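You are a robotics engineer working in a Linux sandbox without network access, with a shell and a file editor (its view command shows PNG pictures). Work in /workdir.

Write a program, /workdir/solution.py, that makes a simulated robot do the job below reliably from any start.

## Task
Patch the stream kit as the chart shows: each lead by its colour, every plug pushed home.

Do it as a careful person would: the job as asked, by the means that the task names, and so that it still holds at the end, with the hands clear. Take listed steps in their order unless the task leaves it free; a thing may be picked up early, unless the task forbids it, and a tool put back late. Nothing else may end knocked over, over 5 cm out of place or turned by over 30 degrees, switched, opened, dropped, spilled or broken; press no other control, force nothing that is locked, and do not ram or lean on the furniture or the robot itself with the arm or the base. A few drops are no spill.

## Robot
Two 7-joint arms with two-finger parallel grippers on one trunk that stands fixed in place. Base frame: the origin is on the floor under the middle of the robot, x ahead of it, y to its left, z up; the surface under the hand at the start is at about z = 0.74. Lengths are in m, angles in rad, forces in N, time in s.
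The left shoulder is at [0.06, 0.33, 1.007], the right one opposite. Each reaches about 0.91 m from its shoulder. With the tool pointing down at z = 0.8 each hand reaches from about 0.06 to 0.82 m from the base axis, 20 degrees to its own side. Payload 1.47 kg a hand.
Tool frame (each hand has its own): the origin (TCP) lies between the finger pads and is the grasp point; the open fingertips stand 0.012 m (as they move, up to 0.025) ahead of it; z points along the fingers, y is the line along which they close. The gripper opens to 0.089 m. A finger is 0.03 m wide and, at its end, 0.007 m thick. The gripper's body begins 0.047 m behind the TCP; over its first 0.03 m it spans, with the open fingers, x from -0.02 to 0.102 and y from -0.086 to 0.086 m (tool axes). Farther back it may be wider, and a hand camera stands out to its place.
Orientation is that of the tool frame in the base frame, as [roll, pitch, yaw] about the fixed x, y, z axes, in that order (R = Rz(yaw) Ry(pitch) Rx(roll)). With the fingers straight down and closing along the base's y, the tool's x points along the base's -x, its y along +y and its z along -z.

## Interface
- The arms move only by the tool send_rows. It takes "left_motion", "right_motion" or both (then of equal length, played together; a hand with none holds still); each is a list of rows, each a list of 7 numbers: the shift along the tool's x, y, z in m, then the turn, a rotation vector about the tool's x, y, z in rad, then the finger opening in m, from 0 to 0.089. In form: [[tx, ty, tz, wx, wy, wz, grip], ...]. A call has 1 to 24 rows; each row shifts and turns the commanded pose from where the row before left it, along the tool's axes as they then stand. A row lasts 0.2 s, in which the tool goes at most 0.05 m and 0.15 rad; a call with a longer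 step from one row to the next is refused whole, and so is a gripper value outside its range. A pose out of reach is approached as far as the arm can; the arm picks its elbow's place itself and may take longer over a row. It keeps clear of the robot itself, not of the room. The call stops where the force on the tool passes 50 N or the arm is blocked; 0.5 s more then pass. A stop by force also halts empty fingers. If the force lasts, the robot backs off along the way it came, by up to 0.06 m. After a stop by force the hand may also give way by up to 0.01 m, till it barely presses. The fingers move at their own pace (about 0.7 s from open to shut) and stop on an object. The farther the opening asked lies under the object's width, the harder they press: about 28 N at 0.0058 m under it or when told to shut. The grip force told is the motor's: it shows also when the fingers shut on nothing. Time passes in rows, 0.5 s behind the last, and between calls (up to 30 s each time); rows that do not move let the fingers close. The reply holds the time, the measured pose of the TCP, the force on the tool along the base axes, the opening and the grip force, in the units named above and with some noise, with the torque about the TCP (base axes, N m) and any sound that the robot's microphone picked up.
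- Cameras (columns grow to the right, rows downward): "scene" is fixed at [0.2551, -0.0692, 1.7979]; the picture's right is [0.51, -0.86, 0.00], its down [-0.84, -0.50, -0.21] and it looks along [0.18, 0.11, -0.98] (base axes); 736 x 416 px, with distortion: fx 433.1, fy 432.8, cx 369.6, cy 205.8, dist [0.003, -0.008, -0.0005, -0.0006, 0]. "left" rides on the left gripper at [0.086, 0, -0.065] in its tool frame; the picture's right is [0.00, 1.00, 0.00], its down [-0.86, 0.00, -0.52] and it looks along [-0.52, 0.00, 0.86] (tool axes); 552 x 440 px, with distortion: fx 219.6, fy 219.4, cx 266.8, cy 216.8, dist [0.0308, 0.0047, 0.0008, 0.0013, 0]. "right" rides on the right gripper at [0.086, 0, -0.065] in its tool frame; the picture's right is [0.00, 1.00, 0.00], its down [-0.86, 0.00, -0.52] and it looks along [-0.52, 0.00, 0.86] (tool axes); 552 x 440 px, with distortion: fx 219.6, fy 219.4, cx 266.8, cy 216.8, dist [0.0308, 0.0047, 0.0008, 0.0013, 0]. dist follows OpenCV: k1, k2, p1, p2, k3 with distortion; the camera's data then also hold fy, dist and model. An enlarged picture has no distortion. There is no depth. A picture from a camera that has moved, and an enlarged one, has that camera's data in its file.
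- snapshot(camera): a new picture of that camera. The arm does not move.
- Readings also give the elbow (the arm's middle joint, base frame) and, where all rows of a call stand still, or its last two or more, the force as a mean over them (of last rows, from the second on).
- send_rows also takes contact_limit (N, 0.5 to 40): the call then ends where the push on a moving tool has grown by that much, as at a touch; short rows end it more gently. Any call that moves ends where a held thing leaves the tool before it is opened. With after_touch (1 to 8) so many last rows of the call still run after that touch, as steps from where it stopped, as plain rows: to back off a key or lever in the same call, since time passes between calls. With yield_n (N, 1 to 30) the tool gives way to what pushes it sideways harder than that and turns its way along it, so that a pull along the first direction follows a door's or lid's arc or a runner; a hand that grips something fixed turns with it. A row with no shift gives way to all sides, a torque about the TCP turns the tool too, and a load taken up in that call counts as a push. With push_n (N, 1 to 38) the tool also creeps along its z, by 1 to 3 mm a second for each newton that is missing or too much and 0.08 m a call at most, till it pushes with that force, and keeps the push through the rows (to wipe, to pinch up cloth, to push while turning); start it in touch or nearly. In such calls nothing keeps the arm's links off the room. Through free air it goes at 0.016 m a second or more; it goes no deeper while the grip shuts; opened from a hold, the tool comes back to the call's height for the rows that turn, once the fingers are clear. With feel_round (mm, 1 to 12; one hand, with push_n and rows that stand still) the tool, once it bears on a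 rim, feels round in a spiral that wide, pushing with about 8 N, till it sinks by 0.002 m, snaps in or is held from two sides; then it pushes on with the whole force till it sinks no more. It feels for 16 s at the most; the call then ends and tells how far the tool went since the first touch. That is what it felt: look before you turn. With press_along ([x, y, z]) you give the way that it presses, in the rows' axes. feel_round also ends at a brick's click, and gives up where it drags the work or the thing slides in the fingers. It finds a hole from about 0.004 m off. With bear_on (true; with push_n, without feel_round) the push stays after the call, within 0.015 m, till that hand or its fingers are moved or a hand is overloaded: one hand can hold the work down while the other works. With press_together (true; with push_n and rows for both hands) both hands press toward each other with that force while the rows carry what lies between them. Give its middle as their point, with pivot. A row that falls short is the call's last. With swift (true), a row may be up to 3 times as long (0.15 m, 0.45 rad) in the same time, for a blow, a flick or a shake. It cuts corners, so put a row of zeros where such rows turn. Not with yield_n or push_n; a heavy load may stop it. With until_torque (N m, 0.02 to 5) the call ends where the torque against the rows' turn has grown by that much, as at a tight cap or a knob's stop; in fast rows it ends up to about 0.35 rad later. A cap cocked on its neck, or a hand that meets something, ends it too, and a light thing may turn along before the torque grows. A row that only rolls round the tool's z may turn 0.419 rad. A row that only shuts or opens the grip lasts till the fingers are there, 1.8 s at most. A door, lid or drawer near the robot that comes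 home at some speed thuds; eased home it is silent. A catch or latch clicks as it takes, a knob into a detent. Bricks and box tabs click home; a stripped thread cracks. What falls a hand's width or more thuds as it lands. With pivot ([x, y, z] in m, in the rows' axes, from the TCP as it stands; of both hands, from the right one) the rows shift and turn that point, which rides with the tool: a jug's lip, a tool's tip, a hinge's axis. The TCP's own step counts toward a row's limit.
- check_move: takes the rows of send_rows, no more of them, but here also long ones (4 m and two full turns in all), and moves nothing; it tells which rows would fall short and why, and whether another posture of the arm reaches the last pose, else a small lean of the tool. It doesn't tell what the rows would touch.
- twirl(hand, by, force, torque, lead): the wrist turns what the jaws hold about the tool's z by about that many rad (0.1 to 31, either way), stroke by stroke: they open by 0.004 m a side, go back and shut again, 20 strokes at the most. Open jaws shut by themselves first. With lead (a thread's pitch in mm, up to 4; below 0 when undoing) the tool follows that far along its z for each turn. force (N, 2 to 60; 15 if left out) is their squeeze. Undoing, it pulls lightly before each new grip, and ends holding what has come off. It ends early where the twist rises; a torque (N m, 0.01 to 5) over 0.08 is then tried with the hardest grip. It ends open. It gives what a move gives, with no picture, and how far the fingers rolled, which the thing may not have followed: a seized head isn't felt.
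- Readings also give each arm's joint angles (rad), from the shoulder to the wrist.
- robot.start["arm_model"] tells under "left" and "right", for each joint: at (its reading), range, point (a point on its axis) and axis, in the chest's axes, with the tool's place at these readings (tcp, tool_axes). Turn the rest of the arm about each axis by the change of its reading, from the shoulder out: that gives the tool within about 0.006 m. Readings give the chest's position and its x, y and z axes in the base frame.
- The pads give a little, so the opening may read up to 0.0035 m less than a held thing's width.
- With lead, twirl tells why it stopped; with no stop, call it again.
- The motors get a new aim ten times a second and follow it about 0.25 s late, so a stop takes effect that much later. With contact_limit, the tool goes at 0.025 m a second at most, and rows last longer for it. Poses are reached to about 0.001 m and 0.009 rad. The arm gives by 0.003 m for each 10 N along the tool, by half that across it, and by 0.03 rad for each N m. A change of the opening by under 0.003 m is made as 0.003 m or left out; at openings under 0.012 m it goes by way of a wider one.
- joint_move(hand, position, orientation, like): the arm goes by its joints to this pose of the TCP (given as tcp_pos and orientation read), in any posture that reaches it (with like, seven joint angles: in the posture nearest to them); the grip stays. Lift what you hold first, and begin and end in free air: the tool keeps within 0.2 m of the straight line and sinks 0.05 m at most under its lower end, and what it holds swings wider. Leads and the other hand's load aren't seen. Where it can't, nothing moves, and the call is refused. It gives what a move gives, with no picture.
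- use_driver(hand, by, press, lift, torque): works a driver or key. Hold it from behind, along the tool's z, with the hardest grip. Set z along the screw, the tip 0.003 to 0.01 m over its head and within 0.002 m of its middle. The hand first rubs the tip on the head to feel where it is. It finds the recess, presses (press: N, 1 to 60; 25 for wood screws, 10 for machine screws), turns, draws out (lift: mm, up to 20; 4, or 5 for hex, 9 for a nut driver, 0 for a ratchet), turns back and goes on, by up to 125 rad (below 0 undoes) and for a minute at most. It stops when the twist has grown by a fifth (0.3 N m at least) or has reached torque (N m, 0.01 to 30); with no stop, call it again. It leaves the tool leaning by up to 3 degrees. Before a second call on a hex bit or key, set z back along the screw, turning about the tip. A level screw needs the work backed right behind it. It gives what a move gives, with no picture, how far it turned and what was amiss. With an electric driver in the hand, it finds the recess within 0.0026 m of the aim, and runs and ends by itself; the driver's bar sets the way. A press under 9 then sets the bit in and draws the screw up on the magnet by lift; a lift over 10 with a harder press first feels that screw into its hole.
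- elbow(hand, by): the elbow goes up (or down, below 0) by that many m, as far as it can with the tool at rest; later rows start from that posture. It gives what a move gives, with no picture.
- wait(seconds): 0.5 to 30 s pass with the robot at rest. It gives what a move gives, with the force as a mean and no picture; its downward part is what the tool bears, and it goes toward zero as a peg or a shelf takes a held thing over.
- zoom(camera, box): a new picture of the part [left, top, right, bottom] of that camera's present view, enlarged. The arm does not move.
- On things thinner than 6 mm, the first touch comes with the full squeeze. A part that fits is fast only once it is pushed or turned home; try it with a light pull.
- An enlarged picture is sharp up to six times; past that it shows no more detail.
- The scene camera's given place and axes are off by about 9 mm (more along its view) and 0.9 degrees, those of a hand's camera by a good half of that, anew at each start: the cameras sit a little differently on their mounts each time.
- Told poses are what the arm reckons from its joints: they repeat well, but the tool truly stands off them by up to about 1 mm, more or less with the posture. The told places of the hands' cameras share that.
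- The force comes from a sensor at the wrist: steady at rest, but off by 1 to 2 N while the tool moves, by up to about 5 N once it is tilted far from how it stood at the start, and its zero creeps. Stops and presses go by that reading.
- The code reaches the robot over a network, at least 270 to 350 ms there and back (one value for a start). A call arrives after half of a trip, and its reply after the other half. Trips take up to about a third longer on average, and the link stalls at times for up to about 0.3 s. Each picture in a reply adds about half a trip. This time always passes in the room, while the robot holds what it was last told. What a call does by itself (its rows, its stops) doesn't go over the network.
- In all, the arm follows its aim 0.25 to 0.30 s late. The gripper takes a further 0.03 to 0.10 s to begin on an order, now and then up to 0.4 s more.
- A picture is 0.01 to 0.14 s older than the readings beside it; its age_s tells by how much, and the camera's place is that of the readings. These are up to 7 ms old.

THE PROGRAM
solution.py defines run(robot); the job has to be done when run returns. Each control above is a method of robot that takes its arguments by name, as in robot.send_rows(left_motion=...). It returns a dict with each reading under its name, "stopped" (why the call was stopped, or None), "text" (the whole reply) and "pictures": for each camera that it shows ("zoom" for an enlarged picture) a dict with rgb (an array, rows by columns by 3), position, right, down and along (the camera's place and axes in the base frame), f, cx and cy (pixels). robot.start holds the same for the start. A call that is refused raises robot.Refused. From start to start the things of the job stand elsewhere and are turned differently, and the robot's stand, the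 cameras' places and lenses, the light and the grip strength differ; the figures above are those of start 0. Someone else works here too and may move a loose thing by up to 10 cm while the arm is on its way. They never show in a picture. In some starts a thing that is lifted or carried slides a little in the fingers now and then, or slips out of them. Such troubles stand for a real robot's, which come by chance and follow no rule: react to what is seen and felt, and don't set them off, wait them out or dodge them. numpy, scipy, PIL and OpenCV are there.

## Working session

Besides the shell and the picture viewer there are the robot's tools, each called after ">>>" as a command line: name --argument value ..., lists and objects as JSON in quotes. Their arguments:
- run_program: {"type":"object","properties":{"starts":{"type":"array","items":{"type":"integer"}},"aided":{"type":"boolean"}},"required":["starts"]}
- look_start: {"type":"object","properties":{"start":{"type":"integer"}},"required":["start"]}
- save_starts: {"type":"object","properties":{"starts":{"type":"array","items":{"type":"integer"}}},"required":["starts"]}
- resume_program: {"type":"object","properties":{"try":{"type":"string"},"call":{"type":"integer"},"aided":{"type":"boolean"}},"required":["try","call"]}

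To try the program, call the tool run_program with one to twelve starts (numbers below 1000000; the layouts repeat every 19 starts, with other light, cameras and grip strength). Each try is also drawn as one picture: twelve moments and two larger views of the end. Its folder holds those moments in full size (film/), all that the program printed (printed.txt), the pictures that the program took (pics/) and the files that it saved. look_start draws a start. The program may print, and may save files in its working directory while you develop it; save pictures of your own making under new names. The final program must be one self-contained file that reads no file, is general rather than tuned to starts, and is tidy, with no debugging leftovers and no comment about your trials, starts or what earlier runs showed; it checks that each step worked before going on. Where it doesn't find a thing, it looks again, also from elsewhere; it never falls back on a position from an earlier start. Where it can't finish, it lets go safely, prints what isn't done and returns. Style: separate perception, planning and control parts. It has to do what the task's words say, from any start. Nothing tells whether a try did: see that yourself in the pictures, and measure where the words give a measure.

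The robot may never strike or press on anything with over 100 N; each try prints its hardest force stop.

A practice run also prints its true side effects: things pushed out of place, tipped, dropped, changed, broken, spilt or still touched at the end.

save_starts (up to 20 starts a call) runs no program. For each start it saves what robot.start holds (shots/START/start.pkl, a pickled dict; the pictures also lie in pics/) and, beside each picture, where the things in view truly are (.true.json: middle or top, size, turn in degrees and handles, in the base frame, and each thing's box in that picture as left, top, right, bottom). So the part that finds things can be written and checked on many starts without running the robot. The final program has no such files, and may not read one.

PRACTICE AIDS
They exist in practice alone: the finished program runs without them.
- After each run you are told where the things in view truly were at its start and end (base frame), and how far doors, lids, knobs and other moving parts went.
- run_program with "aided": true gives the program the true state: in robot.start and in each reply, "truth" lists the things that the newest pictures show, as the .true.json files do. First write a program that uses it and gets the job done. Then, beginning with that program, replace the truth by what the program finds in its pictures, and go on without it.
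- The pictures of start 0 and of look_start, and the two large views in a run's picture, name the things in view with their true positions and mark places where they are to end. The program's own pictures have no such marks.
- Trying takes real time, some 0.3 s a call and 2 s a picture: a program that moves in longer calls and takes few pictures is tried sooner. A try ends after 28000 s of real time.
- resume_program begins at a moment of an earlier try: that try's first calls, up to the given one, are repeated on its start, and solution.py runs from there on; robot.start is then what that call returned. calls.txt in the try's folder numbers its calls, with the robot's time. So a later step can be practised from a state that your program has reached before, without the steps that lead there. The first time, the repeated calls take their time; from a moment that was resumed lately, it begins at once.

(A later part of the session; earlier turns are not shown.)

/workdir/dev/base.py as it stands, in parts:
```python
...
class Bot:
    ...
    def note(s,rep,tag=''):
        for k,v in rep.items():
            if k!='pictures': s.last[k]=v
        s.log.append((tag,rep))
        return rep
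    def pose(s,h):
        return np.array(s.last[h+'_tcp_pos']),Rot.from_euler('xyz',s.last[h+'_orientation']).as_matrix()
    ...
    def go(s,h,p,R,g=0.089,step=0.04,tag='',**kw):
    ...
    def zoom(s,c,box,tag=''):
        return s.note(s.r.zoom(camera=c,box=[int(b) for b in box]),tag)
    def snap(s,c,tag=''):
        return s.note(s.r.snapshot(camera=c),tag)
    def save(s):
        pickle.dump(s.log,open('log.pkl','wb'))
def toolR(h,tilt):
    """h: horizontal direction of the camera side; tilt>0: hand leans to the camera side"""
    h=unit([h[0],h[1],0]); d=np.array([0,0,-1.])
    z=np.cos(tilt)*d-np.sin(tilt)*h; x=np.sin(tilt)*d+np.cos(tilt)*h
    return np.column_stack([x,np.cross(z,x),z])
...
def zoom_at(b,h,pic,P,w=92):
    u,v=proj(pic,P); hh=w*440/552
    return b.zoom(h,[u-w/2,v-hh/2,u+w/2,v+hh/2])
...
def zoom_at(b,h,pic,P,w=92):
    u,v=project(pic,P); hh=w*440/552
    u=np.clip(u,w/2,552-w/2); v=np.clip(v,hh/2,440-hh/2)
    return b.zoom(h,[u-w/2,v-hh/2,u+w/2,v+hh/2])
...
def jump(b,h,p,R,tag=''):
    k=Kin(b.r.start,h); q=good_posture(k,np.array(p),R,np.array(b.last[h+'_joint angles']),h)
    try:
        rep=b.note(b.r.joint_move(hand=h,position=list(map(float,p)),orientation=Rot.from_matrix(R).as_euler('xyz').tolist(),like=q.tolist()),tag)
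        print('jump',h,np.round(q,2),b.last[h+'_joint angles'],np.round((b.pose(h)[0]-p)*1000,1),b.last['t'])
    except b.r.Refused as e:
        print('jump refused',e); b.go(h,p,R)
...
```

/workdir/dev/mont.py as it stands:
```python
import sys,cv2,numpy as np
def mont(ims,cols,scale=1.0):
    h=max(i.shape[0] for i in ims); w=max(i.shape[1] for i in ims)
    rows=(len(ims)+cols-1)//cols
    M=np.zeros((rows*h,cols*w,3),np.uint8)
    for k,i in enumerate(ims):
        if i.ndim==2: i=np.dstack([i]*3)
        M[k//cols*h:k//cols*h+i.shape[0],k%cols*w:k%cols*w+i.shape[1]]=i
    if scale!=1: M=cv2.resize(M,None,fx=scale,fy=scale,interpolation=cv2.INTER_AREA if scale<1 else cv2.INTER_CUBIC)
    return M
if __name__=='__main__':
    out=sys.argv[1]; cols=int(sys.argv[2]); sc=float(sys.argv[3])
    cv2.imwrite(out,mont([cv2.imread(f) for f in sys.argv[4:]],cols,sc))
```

View /workdir/v/a.png

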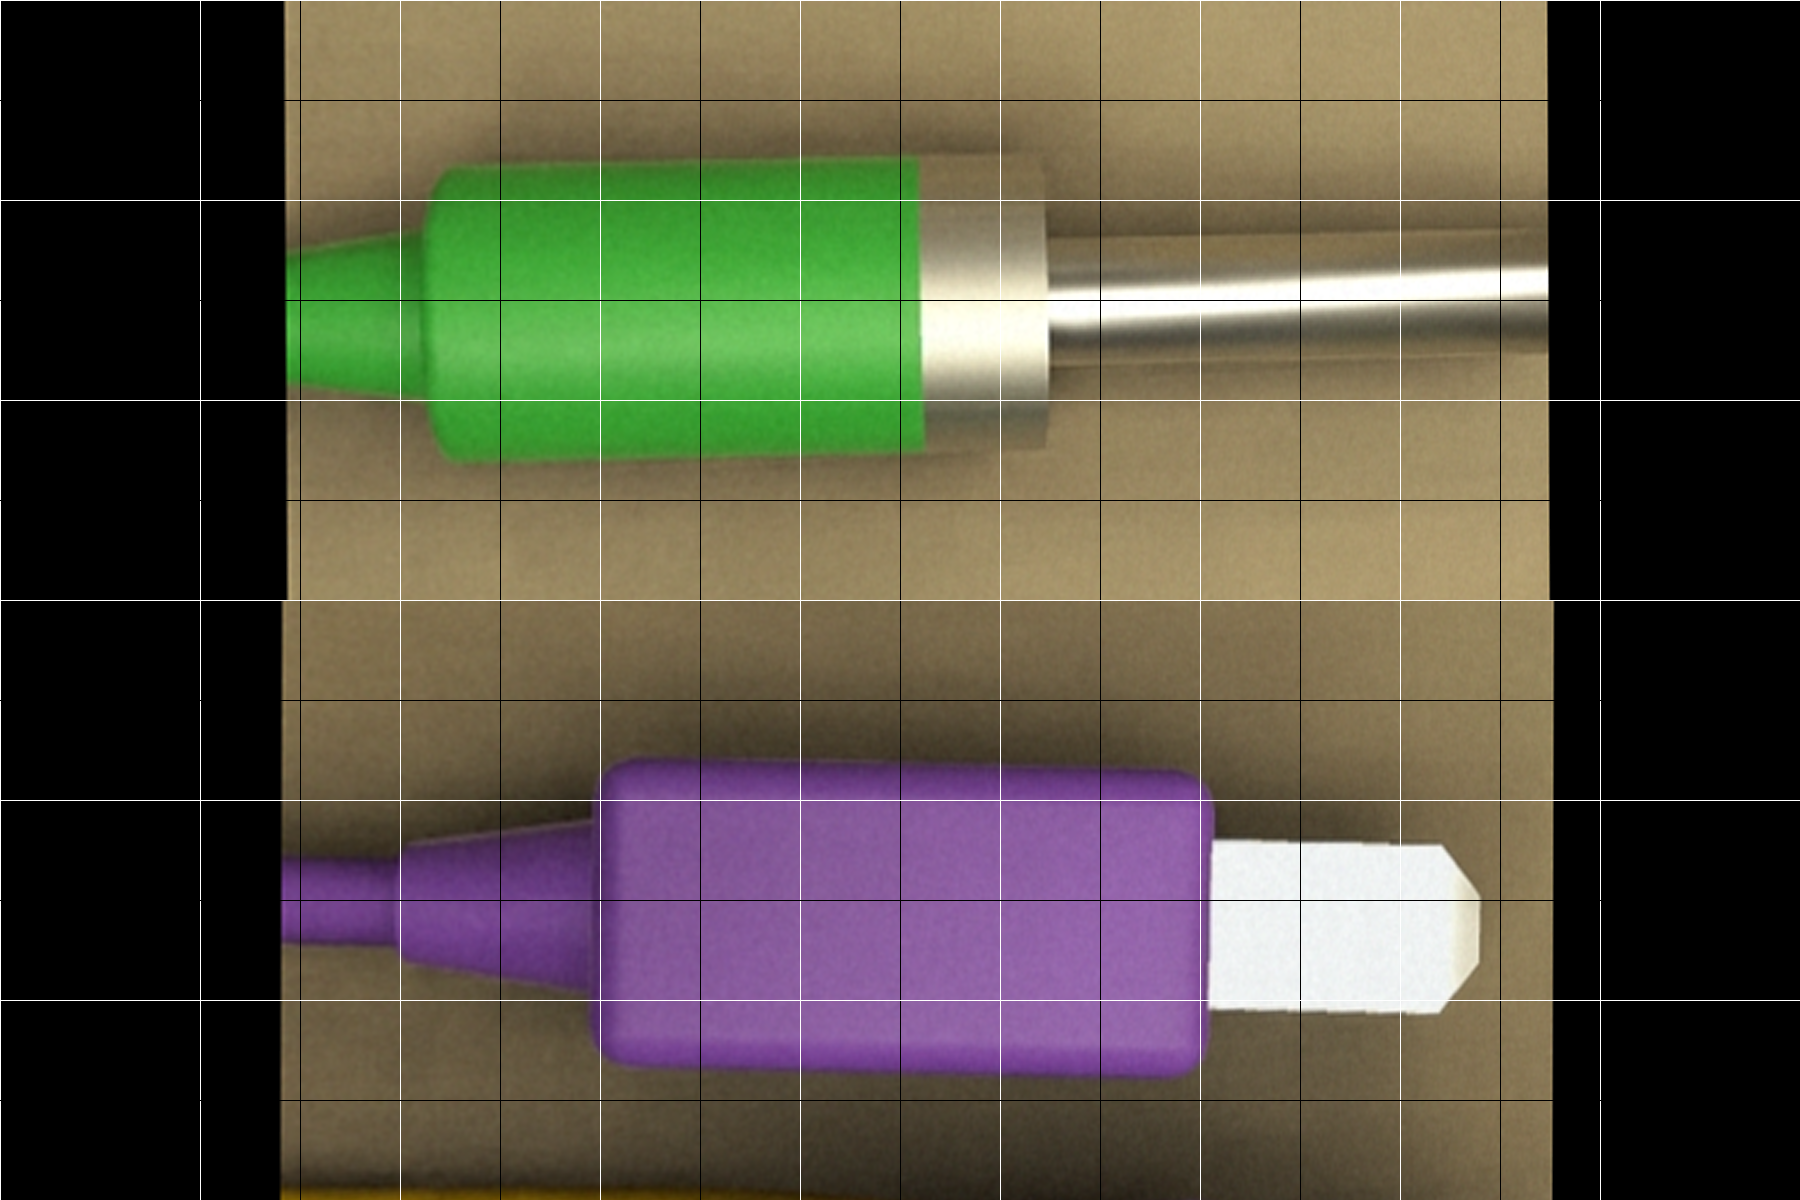

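View /workdir/v/b.png

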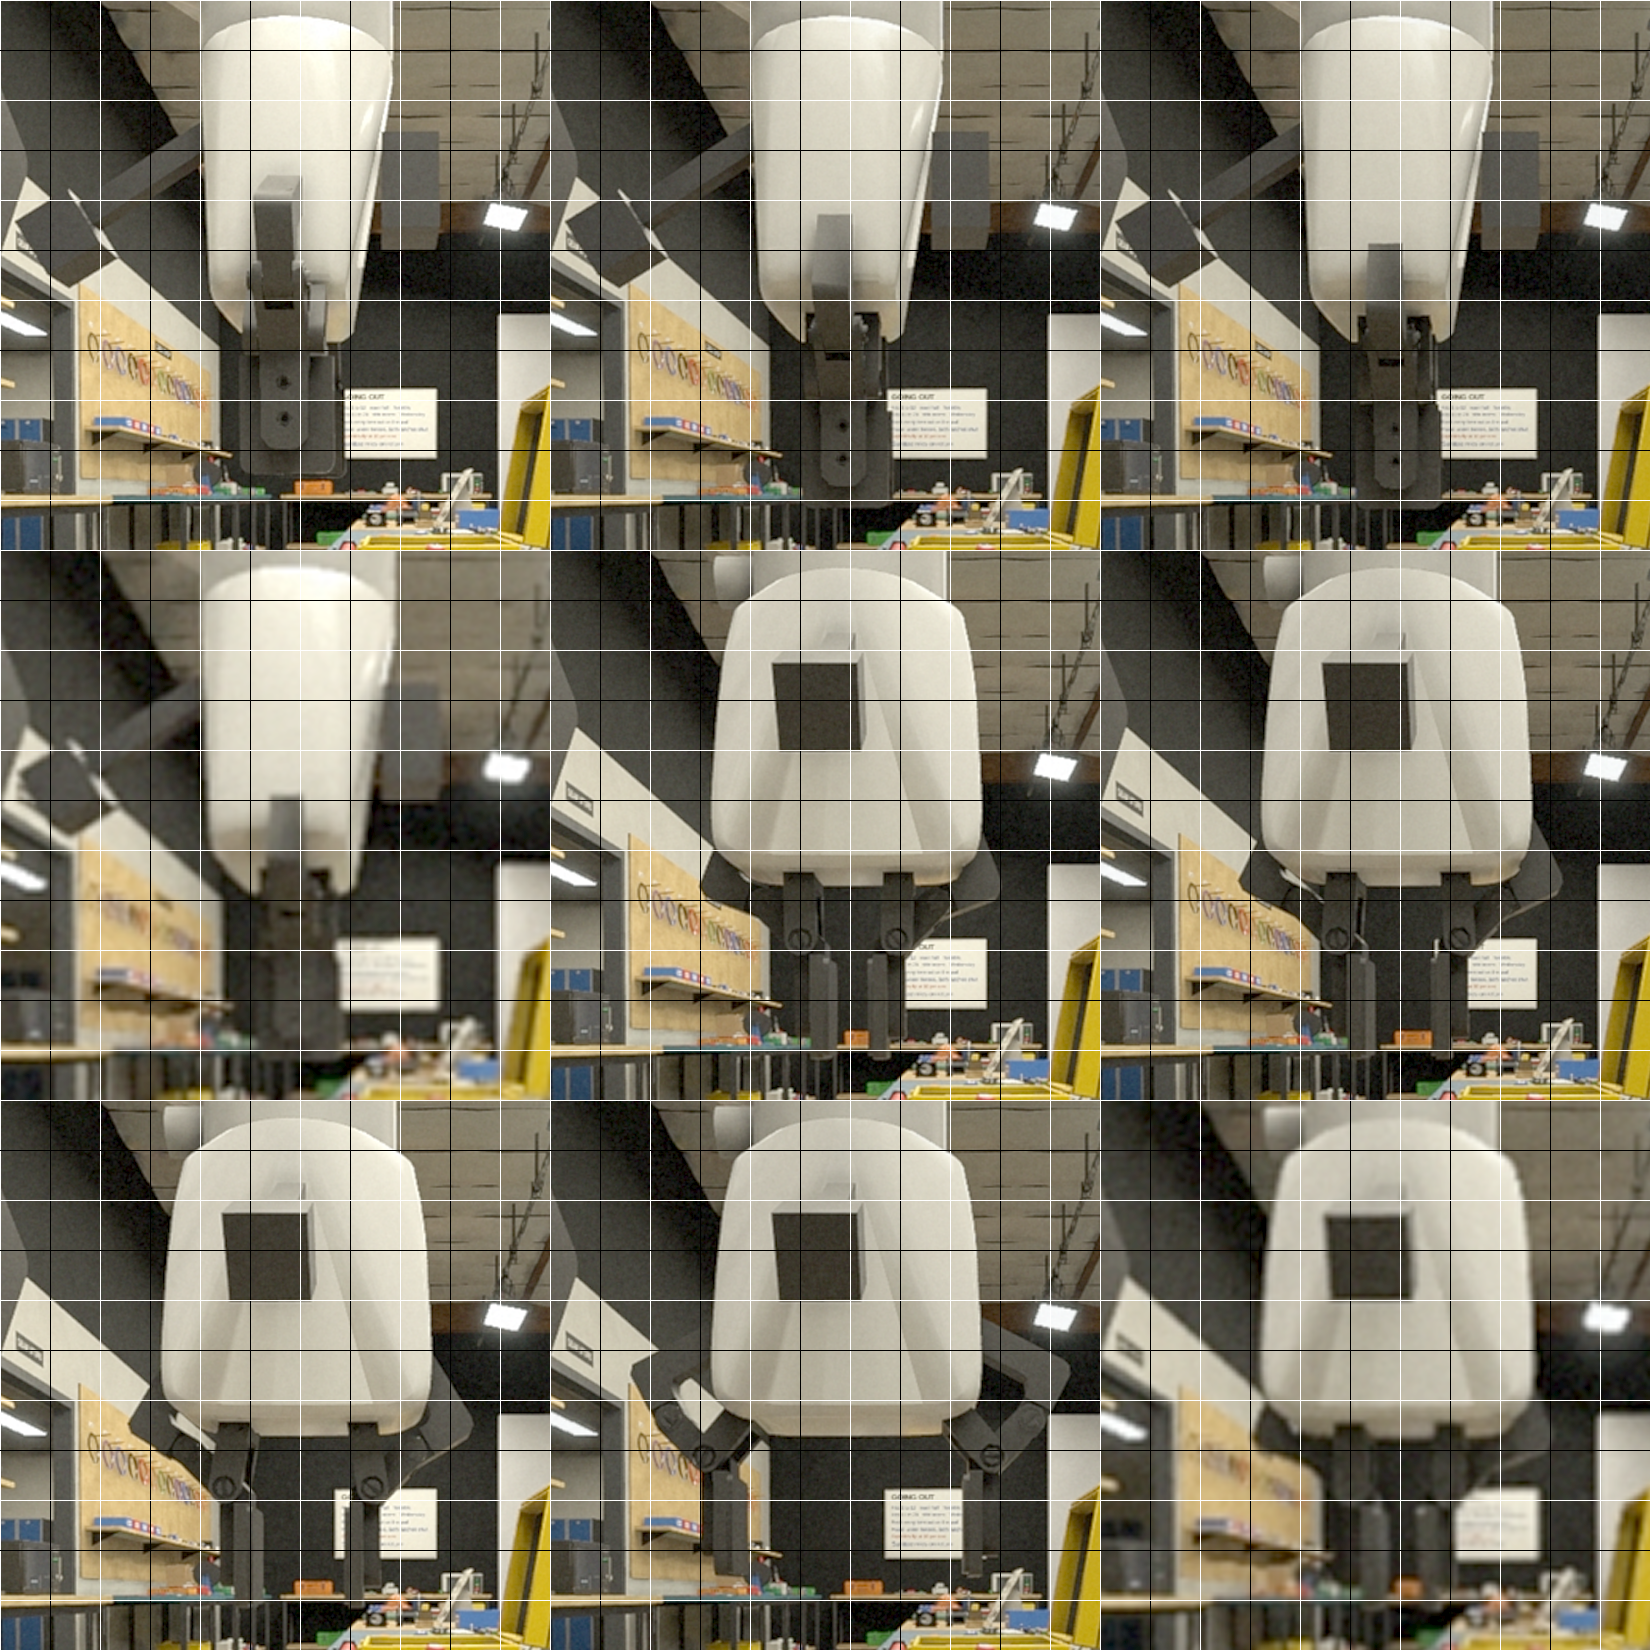

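```bash
cd /workdir; cat >> dev/base.py <<'E'
def az(d): return np.array([np.cos(np.radians(d)),np.sin(np.radians(d)),0])
def state(b,h,tag=''):
    l=b.last; print('   ',tag,'t',l['t'],'p',l[h+'_tcp_pos'],'F',l[h+'_ft_force'],'M',l[h+'_moment'],'w',l[h+'_width'],l[h+'_finger_force'],l['stopped'],[x for x in l['text'].split('\n') if not x.startswith(('left','right','chest','t:'))])
def plugs(rep,col):
    t=rep['truth']; t=t['things'] if isinstance(t,dict) else t
    return [(x['centre'],x['tilt'],x.get('foot_top_z')) for x in t if x['name']==col+' plug']
E
cat > solution.py <<'E'
import sys; sys.path.insert(0,'/workdir/dev')
from base import *
def run(robot):
    b=Bot(robot); H='right'
    try:
        a=np.radians(35)
        u=az(59.3); rear=np.array([0.461,-0.13,0.7475])-0.0237*u
        R=toolR(u,a-np.pi/2)
        corner=np.array([-0.015,0,0.0245])
        C=rear+0.010*u; C[2]=0.7415
        p=C-R@corner
        jump(b,'left',[0.45,0.22,0.95],toolR([0,-1],0.5))
        jump(b,H,p+[0,0,0.12],R)
        b.go(H,p+[0,0,0.03],R,0.035); b.snap(H)
        b.go(H,p,R,0.035,contact_limit=5); state(b,H); b.snap(H)
        b.note(robot.send_rows(right_motion=[[0,0,0,0,0,0,0.0]])); state(b,H)
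        p1,R1=b.pose(H)
        tip_t=R1.T@(rear+0.06*u-p1); u_t=R1.T@u; print(tip_t,u_t)
        b.zoom(H,[221,190,313,263]); b.zoom(H,[200,190,334,297])
        b.go(H,p+[0,0,0.10],R,0.0); state(b,H); b.zoom(H,[200,190,334,297]); b.snap('left')
        Ri=toolR([-1,0],a); S=np.array([0.562,-0.0791,0.784])
        hover=S-Ri@tip_t
        b.go(H,hover+[-0.04,0,0.06],Ri,0.0); state(b,H); b.zoom(H,[200,190,334,297]); b.snap('left')
        b.go(H,hover+[0,0,0.005],Ri,0.0); state(b,H); b.zoom(H,[200,170,334,277]); pic=b.snap('left')['pictures']['left']; zoom_at(b,'left',pic,S+[0,0,0.03],92)
        for d in [0.005,0.015,0.022,0.026,0.030,0.033]:
            b.go(H,hover+[0,0,-d],Ri,0.0,contact_limit=15); state(b,H,d)
        b.zoom(H,[200,170,334,277]); zoom_at(b,'left',pic,S+[0,0,0.02],92)
        print(plugs(b.last,'green'))
    finally:
      b.save()
E
```

```text
(no output)
```

>>> run_program --starts '[0]' --aided true

```text
start 0: the program ran to its end; ended at 32 s after 27 calls; force stops 0; side effects: feed green lead a is still touched; picture: runs/006_start0/film.png
truly, at the start (base frame, m): red lead middle [0.439, 0.171, 0.745]; red plug middle [0.478, 0.304, 0.747], turned -26.0 degrees; red plug middle [0.519, 0.283, 0.747], turned -24.0 degrees; blue lead middle [0.459, 0.162, 0.744]; blue plug middle [0.369, 0.271, 0.748], turned -57.0 degrees; blue plug middle [0.41, 0.288, 0.748], turned -62.0 degrees; yellow lead middle [0.381, -0.182, 0.744]; yellow plug middle [0.362, -0.045, 0.747], turned 180.0 degrees; yellow plug middle [0.407, -0.048, 0.747], turned 177.0 degrees; green lead middle [0.412, -0.257, 0.744]; green plug middle [0.461, -0.13, 0.748], turned 162.0 degrees; green plug middle [0.503, -0.152, 0.747], turned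 3.0 degrees; purple lead middle [0.371, -0.319, 0.745]; purple plug middle [0.336, -0.197, 0.747], turned -6.0 degrees; purple plug middle [0.359, -0.191, 0.752], turned -100.0 degrees
truly, at the end (base frame, m): red lead middle [0.439, 0.171, 0.745]; red plug middle [0.478, 0.304, 0.747], turned -26.0 degrees; red plug middle [0.519, 0.283, 0.747], turned -24.0 degrees; blue lead middle [0.459, 0.162, 0.744]; blue plug middle [0.369, 0.271, 0.748], turned -57.0 degrees; blue plug middle [0.41, 0.288, 0.748], turned -62.0 degrees; yellow lead middle [0.411, -0.162, 0.751]; yellow plug middle [0.354, -0.046, 0.748], turned 7.0 degrees; yellow plug middle [0.398, -0.018, 0.748], turned 11.0 degrees; green lead middle [0.5, -0.17, 0.789]; green plug middle [0.562, -0.08, 0.79], turned -6.0 degrees; green plug middle [0.528, -0.113, 0.748], turned -177.0 degrees; purple plug middle [0.336, -0.197, 0.747], turned -70.0 degrees; patch chart middle [0.829, 0.091, 0.873], turned -84.0 degrees
 -0.6, -0.2] M [0.03, -0.09, -0.04] w 0.0353 0.1 None []
     t 12.5 p [0.4477, -0.1514, 0.7678] F [-0.9, -0.6, -0.1] M [0.05, -0.09, -0.03] w 0.0148 28.4 None []
[0.01851269 0.00016459 0.06205445] [ 0.57188046 -0.00456808  0.82032425]
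 right err [-0.6 -0.2  0.4] [-0.005  0.002  0.002] [0.346, -0.124, -0.124, 2.691, 1.827, 0.649, -2.45] [-0.5, -0.7, -0.3] 0.0148 14.9
     t 14.9 p [0.4476, -0.1518, 0.8682] F [-0.5, -0.7, -0.3] M [0.03, -0.07, -0.01] w 0.0148 28.3 None []
 right err [ 1.6 -0.  -0.2] [ 0.003 -0.003 -0.007] [0.255, -0.003, 0.286, 2.4, -1.0, 0.361, -1.709] [0.0, -0.9, -0.3] 0.0148 20.4
     t 20.4 p [0.5032, -0.0793, 0.9053] F [0.0, -0.9, -0.3] M [0.1, 0.0, 0.06] w 0.0148 27.6 None []
 right err [-0.4  0.7 -0.3] [0.    0.002 0.004] [0.25, 0.232, 0.232, 2.262, -1.297, 0.319, -1.492] [-0.3, -1.0, -0.5] 0.0148 22.6
     t 22.6 p [0.5412, -0.0786, 0.8502] F [-0.3, -1.0, -0.5] M [0.12, -0.04, 0.07] w 0.0148 27.7 None []
 right err [-0.3 -0.9  0.4] [-0.001  0.002  0.005] [0.257, 0.255, 0.222, 2.255, -1.347, 0.318, -1.445] [0.8, -1.5, 0.1] 0.0148 25.2
    0.005 t 25.2 p [0.5413, -0.0802, 0.8409] F [0.8, -1.5, 0.1] M [0.02, -0.06, 0.02] w 0.0148 27.9 None []
 right err [ 0.2 -0.4  1.4] [-0.    -0.003 -0.006] [0.269, 0.279, 0.211, 2.244, -1.403, 0.323, -1.381] [-0.2, -3.1, 3.2] 0.0148 26.5
    0.015 t 26.5 p [0.5418, -0.0797, 0.8319] F [-0.2, -3.1, 3.2] M [-0.09, -0.13, -0.02] w 0.0148 27.9 None []
 right err [ 0.7 -0.2  2.8] [-0.004 -0.    -0.002] [0.272, 0.297, 0.208, 2.236, -1.424, 0.321, -1.363] [-2.2, -5.1, 8.8] 0.0148 27.8
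    0.022 t 27.8 p [0.5423, -0.0795, 0.8263] F [-2.2, -5.1, 8.8] M [-0.18, -0.05, -0.04] w 0.0148 28.0 None []
 right err [ 0.5 -0.2  0.2] [ 0.    -0.009 -0.   ] [0.279, 0.312, 0.195, 2.231, -1.489, 0.316, -1.304] [-0.8, -4.8, 9.0] 0.0148 28.9
    0.026 t 28.9 p [0.5421, -0.0795, 0.8197] F [-0.8, -4.8, 9.0] M [-0.12, -0.12, -0.03] w 0.0148 28.7 None []
 right err [ 0.9 -0.3  0.8] [0.001 0.002 0.003] [0.276, 0.325, 0.197, 2.225, -1.475, 0.311, -1.319] [0.3, -5.6, 8.8] 0.0148 30.0
    0.03 t 30.0 p [0.5425, -0.0796, 0.8163] F [0.3, -5.6, 8.8] M [-0.12, -0.14, -0.02] w 0.0148 27.6 None ['heard: snap']
 right err [ 0.8 -0.2  3.5] [ 0.001 -0.003 -0.006] [0.281, 0.325, 0.195, 2.224, -1.489, 0.318, -1.297] [-0.7, -7.3, 14.5] 0.0148 31.0
    0.033 t 31.0 p [0.5424, -0.0795, 0.816] F [-0.7, -7.3, 14.5] M [-0.11, -0.15, -0.05] w 0.0148 27.9 None []
[([0.562, -0.08, 0.79], 0, [0.755, 0.825]), ([0.528, -0.113, 0.748], 90, [0.737, 0.758])]
```

```bash
cd /workdir; head -12 runs/006_start0/printed.txt; python3 dev/mont.py v/a.png 4 0.85 $(ls runs/006_start0/pics/*.png | grep -v 000_)
```

```text
jump left [ 0.47 -0.02  0.04  2.13 -0.45  1.31 -0.88] [0.564, -0.019, -0.052, 2.136, -0.449, 1.312, -0.878] [ 0.1 -0.3  0. ] 3.0
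jump right [ 0.35 -0.19 -0.12  2.7   1.76  0.63 -2.37] [0.358, -0.187, -0.131, 2.698, 1.768, 0.63, -2.37] [-0.4  0.1 -0.4] 6.6
 right err [ 0.8 -0.6  0.2] [-0.001  0.002  0.003] [0.333, 0.14, -0.145, 2.642, 2.026, 0.77, -2.73] [-0.3, -0.2, -0.1] 0.0353 8.1
 right err [-0.2  0.2 -0.1] [-0.001 -0.004 -0.006] [0.328, 0.255, -0.147, 2.62, 2.112, 0.831, -2.84] [-0.7, -0.6, -0.2] 0.0353 10.6
     t 10.6 p [0.448, -0.1514, 0.7677] F [-0.7, -0.6, -0.2] M [0.03, -0.09, -0.04] w 0.0353 0.1 None []
     t 12.5 p [0.4477, -0.1514, 0.7678] F [-0.9, -0.6, -0.1] M [0.05, -0.09, -0.03] w 0.0148 28.4 None []
[0.01851269 0.00016459 0.06205445] [ 0.57188046 -0.00456808  0.82032425]
 right err [-0.6 -0.2  0.4] [-0.005  0.002  0.002] [0.346, -0.124, -0.124, 2.691, 1.827, 0.649, -2.45] [-0.5, -0.7, -0.3] 0.0148 14.9
     t 14.9 p [0.4476, -0.1518, 0.8682] F [-0.5, -0.7, -0.3] M [0.03, -0.07, -0.01] w 0.0148 28.3 None []
 right err [ 1.6 -0.  -0.2] [ 0.003 -0.003 -0.007] [0.255, -0.003, 0.286, 2.4, -1.0, 0.361, -1.709] [0.0, -0.9, -0.3] 0.0148 20.4
     t 20.4 p [0.5032, -0.0793, 0.9053] F [0.0, -0.9, -0.3] M [0.1, 0.0, 0.06] w 0.0148 27.6 None []
 right err [-0.4  0.7 -0.3] [0.    0.002 0.004] [0.25, 0.232, 0.232, 2.262, -1.297, 0.319, -1.492] [-0.3, -1.0, -0.5] 0.0148 22.6
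```

View /workdir/v/a.png

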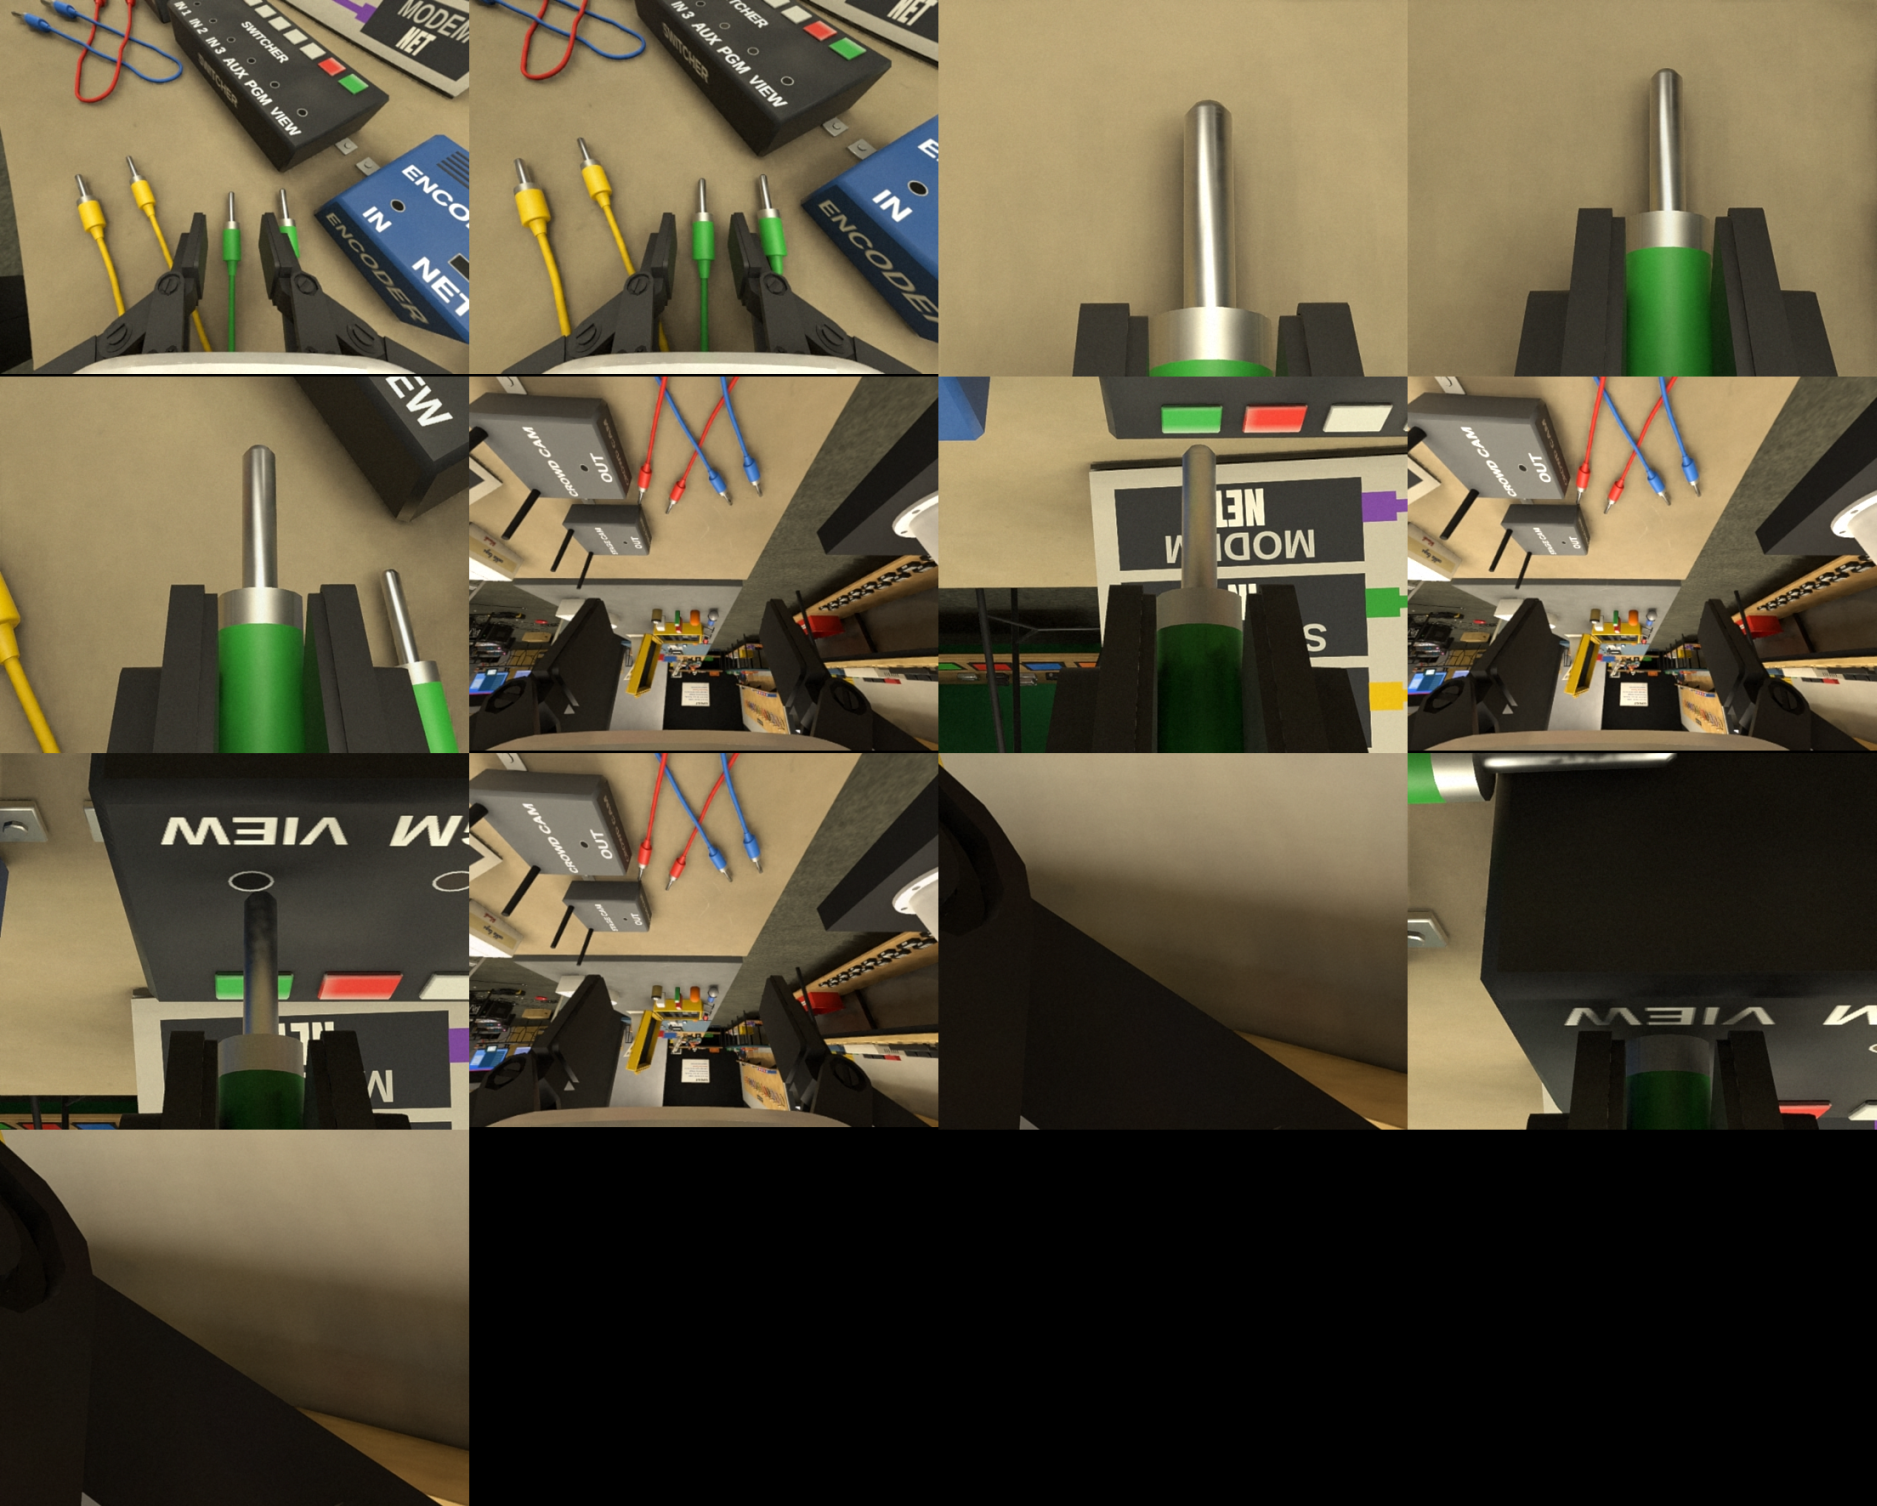

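```bash
cd /workdir; cat > solution.py <<'E'
import sys; sys.path.insert(0,'/workdir/dev')
from base import *
def run(robot):
    b=Bot(robot); H='right'
    def obs():
        b.zoom('left',[100,60,440,331])
    def pick(rear,u,a):
        R=toolR(u,a-np.pi/2)
        corner=np.array([-0.015,0,0.0245])
        C=rear+0.010*u; C[2]=0.7415
        p=C-R@corner
        jump(b,H,p+[0,0,0.12],R)
        b.go(H,p+[0,0,0.03],R,0.035); b.snap(H)
        b.go(H,p,R,0.035,contact_limit=5); state(b,H)
        b.note(robot.send_rows(right_motion=[[0,0,0,0,0,0,0.0]])); state(b,H)
        p1,R1=b.pose(H)
        tip_t=R1.T@(rear+0.06*u-p1)
        b.go(H,p+[0,0,0.10],R,0.0); state(b,H); obs()
        return tip_t
    try:
        a=np.radians(35)
        u=az(59.3); rear=np.array([0.461,-0.13,0.7475])-0.0237*u
        jump(b,'left',[0.45,0.12,0.95],toolR([0,1],0.5))
        tip_t=pick(rear,u,a)
        Ri=toolR([-1,0],a); S=np.array([0.562,-0.0795,0.784])
        hover=S-Ri@tip_t
        b.go(H,hover+[-0.04,0,0.06],Ri,0.0); state(b,H); obs()
        b.go(H,hover+[0,0,0.005],Ri,0.0); state(b,H); obs()
        b.go(H,hover+[0,0,-0.01],Ri,0.0,contact_limit=15); state(b,H)
        b.note(robot.send_rows(right_motion=[[0,0,0,0,0,0,0.0]]*12,push_n=30,press_along=(Ri.T@[0,0,-1]).tolist())); state(b,H,'push'); obs(); print(plugs(b.last,'green'))
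        b.note(robot.send_rows(right_motion=[[0,0,0,0,0,0,0.035]])); state(b,H,'open'); obs()
        p,R=b.pose(H)
        b.go(H,p+[-0.05,0,0.03],R,0.035); state(b,H); obs(); b.snap(H)
        b.go(H,p+[-0.1,0,0.15],R,0.035); state(b,H); obs(); b.snap(H)
        b.go(H,p+[-0.05,-0.1,0.15],toolR([-1,0],0),0.089); state(b,H); obs(); b.snap(H)
        print(plugs(b.last,'green'))
    finally:
      b.save()
E
```

```text
(no output)
```

>>> run_program --starts '[0]' --aided true

```text
start 0: the program ran to its end; ended at 41 s after 26 calls; force stops 0; side effects: none; picture: runs/007_start0/film.png
truly, at the start (base frame, m): red lead middle [0.439, 0.171, 0.745]; red plug middle [0.478, 0.304, 0.747], turned -26.0 degrees; red plug middle [0.519, 0.283, 0.747], turned -24.0 degrees; blue lead middle [0.459, 0.162, 0.744]; blue plug middle [0.369, 0.271, 0.748], turned -57.0 degrees; blue plug middle [0.41, 0.288, 0.748], turned -62.0 degrees; yellow lead middle [0.381, -0.182, 0.744]; yellow plug middle [0.362, -0.045, 0.747], turned 180.0 degrees; yellow plug middle [0.407, -0.048, 0.747], turned 177.0 degrees; green lead middle [0.412, -0.257, 0.744]; green plug middle [0.461, -0.13, 0.748], turned 162.0 degrees; green plug middle [0.503, -0.152, 0.747], turned 3.0 degrees; purple lead middle [0.371, -0.319, 0.745]; purple plug middle [0.336, -0.197, 0.747], turned -6.0 degrees; purple plug middle [0.359, -0.191, 0.752], turned -100.0 degrees
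truly, at the end (base frame, m): red lead middle [0.439, 0.171, 0.745]; red plug middle [0.478, 0.304, 0.747], turned -26.0 degrees; red plug middle [0.519, 0.283, 0.747], turned -24.0 degrees; blue lead middle [0.459, 0.162, 0.744]; blue plug middle [0.369, 0.271, 0.748], turned -57.0 degrees; blue plug middle [0.41, 0.288, 0.748], turned -62.0 degrees; yellow lead middle [0.411, -0.161, 0.755]; yellow plug middle [0.352, -0.047, 0.748], turned 9.0 degrees; yellow plug middle [0.397, -0.017, 0.748], turned 10.0 degrees; green lead middle [0.499, -0.169, 0.795]; green plug middle [0.562, -0.08, 0.79], turned -5.0 degrees; green plug middle [0.529, -0.113, 0.747], turned -178.0 degrees; purple lead middle [0.379, -0.317, 0.745]; purple plug middle [0.336, -0.197, 0.747], turned -73.0 degrees; purple plug middle [0.404, -0.183, 0.75], turned -162.0 degrees; patch chart middle [0.829, 0.091, 0.873], turned -84.0 degrees
  0.4] [0.001 0.002 0.002] [0.353, 0.138, -0.164, 2.646, 2.03, 0.775, -2.73] [-0.9, -0.3, 0.0] 0.0353 10.8
 right err [-0.8 -0.4  0.1] [-0.     0.003  0.002] [0.344, 0.253, -0.164, 2.618, 2.094, 0.833, -2.822] [-0.5, -0.4, -0.2] 0.0353 13.3
     t 13.3 p [0.4474, -0.152, 0.7679] F [-0.5, -0.4, -0.2] M [0.03, -0.08, -0.03] w 0.0353 0.1 None []
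     t 14.8 p [0.4473, -0.1519, 0.7676] F [-0.7, -0.3, -0.4] M [0.03, -0.11, -0.06] w 0.0148 27.9 None []
 right err [0.8 1.4 0.5] [ 0.     0.    -0.001] [0.365, -0.119, -0.14, 2.688, 1.84, 0.649, -2.457] [-0.5, -0.5, -0.4] 0.0148 17.0
     t 17.0 p [0.449, -0.1502, 0.8683] F [-0.5, -0.5, -0.4] M [0.01, -0.06, -0.03] w 0.0148 27.5 None []
 right err [-0.3 -1.  -0.3] [ 0.003 -0.002 -0.002] [0.26, -0.012, 0.276, 2.41, -0.988, 0.354, -1.726] [-0.1, -1.0, -0.6] 0.0148 22.9
     t 22.9 p [0.5017, -0.0813, 0.9059] F [-0.1, -1.0, -0.6] M [0.1, -0.02, 0.07] w 0.0148 28.2 None []
 right err [ 0.3 -0.7 -0.8] [-0.007 -0.     0.004] [0.255, 0.232, 0.225, 2.262, -1.297, 0.325, -1.497] [0.0, -0.9, -0.2] 0.0148 24.7
     t 24.7 p [0.5423, -0.081, 0.8504] F [0.0, -0.9, -0.2] M [0.09, 0.02, 0.07] w 0.0148 27.5 None []
 right err [-0.5  0.1  1.1] [-0.001  0.002  0.001] [0.265, 0.265, 0.211, 2.25, -1.361, 0.316, -1.429] [0.6, -2.6, 0.7] 0.0148 26.6
     t 26.6 p [0.5415, -0.0802, 0.8373] F [0.6, -2.6, 0.7] M [0.03, -0.08, 0.06] w 0.0148 28.0 None []
    push t 29.9 p [0.5428, -0.0795, 0.8159] F [-9.2, -9.5, 30.0] M [-0.12, -0.36, -0.07] w 0.0148 27.8 None ['heard: snap']
[([0.562, -0.08, 0.79], 0, [0.755, 0.825]), ([0.529, -0.113, 0.747], 90, [0.737, 0.758])]
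    open t 32.4 p [0.5427, -0.0795, 0.8159] F [-0.1, -0.8, 0.2] M [0.07, -0.01, 0.06] w 0.0349 0.1 None []
 right err [ -0.9  -0.7 -15.8] [0.003 0.03  0.009] [0.307, 0.173, 0.216, 2.384, -1.461, 0.318, -1.265] [0.2, -1.2, 0.1] 0.0349 34.2
     t 34.2 p [0.4918, -0.0802, 0.8301] F [0.2, -1.2, 0.1] M [0.12, 0.02, 0.1] w 0.0349 0.2 None []
 right err [ 0.9  0.6 -0.5] [ 0.     0.002 -0.003] [0.424, -0.3, 0.244, 2.536, -0.716, 0.49, -1.883] [0.1, -0.9, 0.1] 0.0349 37.5
     t 37.5 p [0.4436, -0.0789, 0.9654] F [0.1, -0.9, 0.1] M [0.09, 0.0, 0.07] w 0.0349 0.0 None []
 right err [0.  0.6 0.8] [-0.004 -0.003 -0.001] [0.497, -0.037, -0.157, 2.084, -0.012, 1.091, -2.796] [-0.1, 0.2, -0.1] 0.0886 40.4
     t 40.4 p [0.4927, -0.1789, 0.9667] F [-0.1, 0.2, -0.1] M [-0.05, -0.01, 0.0] w 0.0886 0.0 None []
[([0.562, -0.08, 0.79], 0, [0.755, 0.825]), ([0.529, -0.113, 0.747], 90, [0.737, 0.758])]
```

```bash
cd /workdir; python3 dev/mont.py v/a.png 4 0.85 $(ls runs/007_start0/pics/*.png | grep -v 000_)
```

```text
(no output)
```

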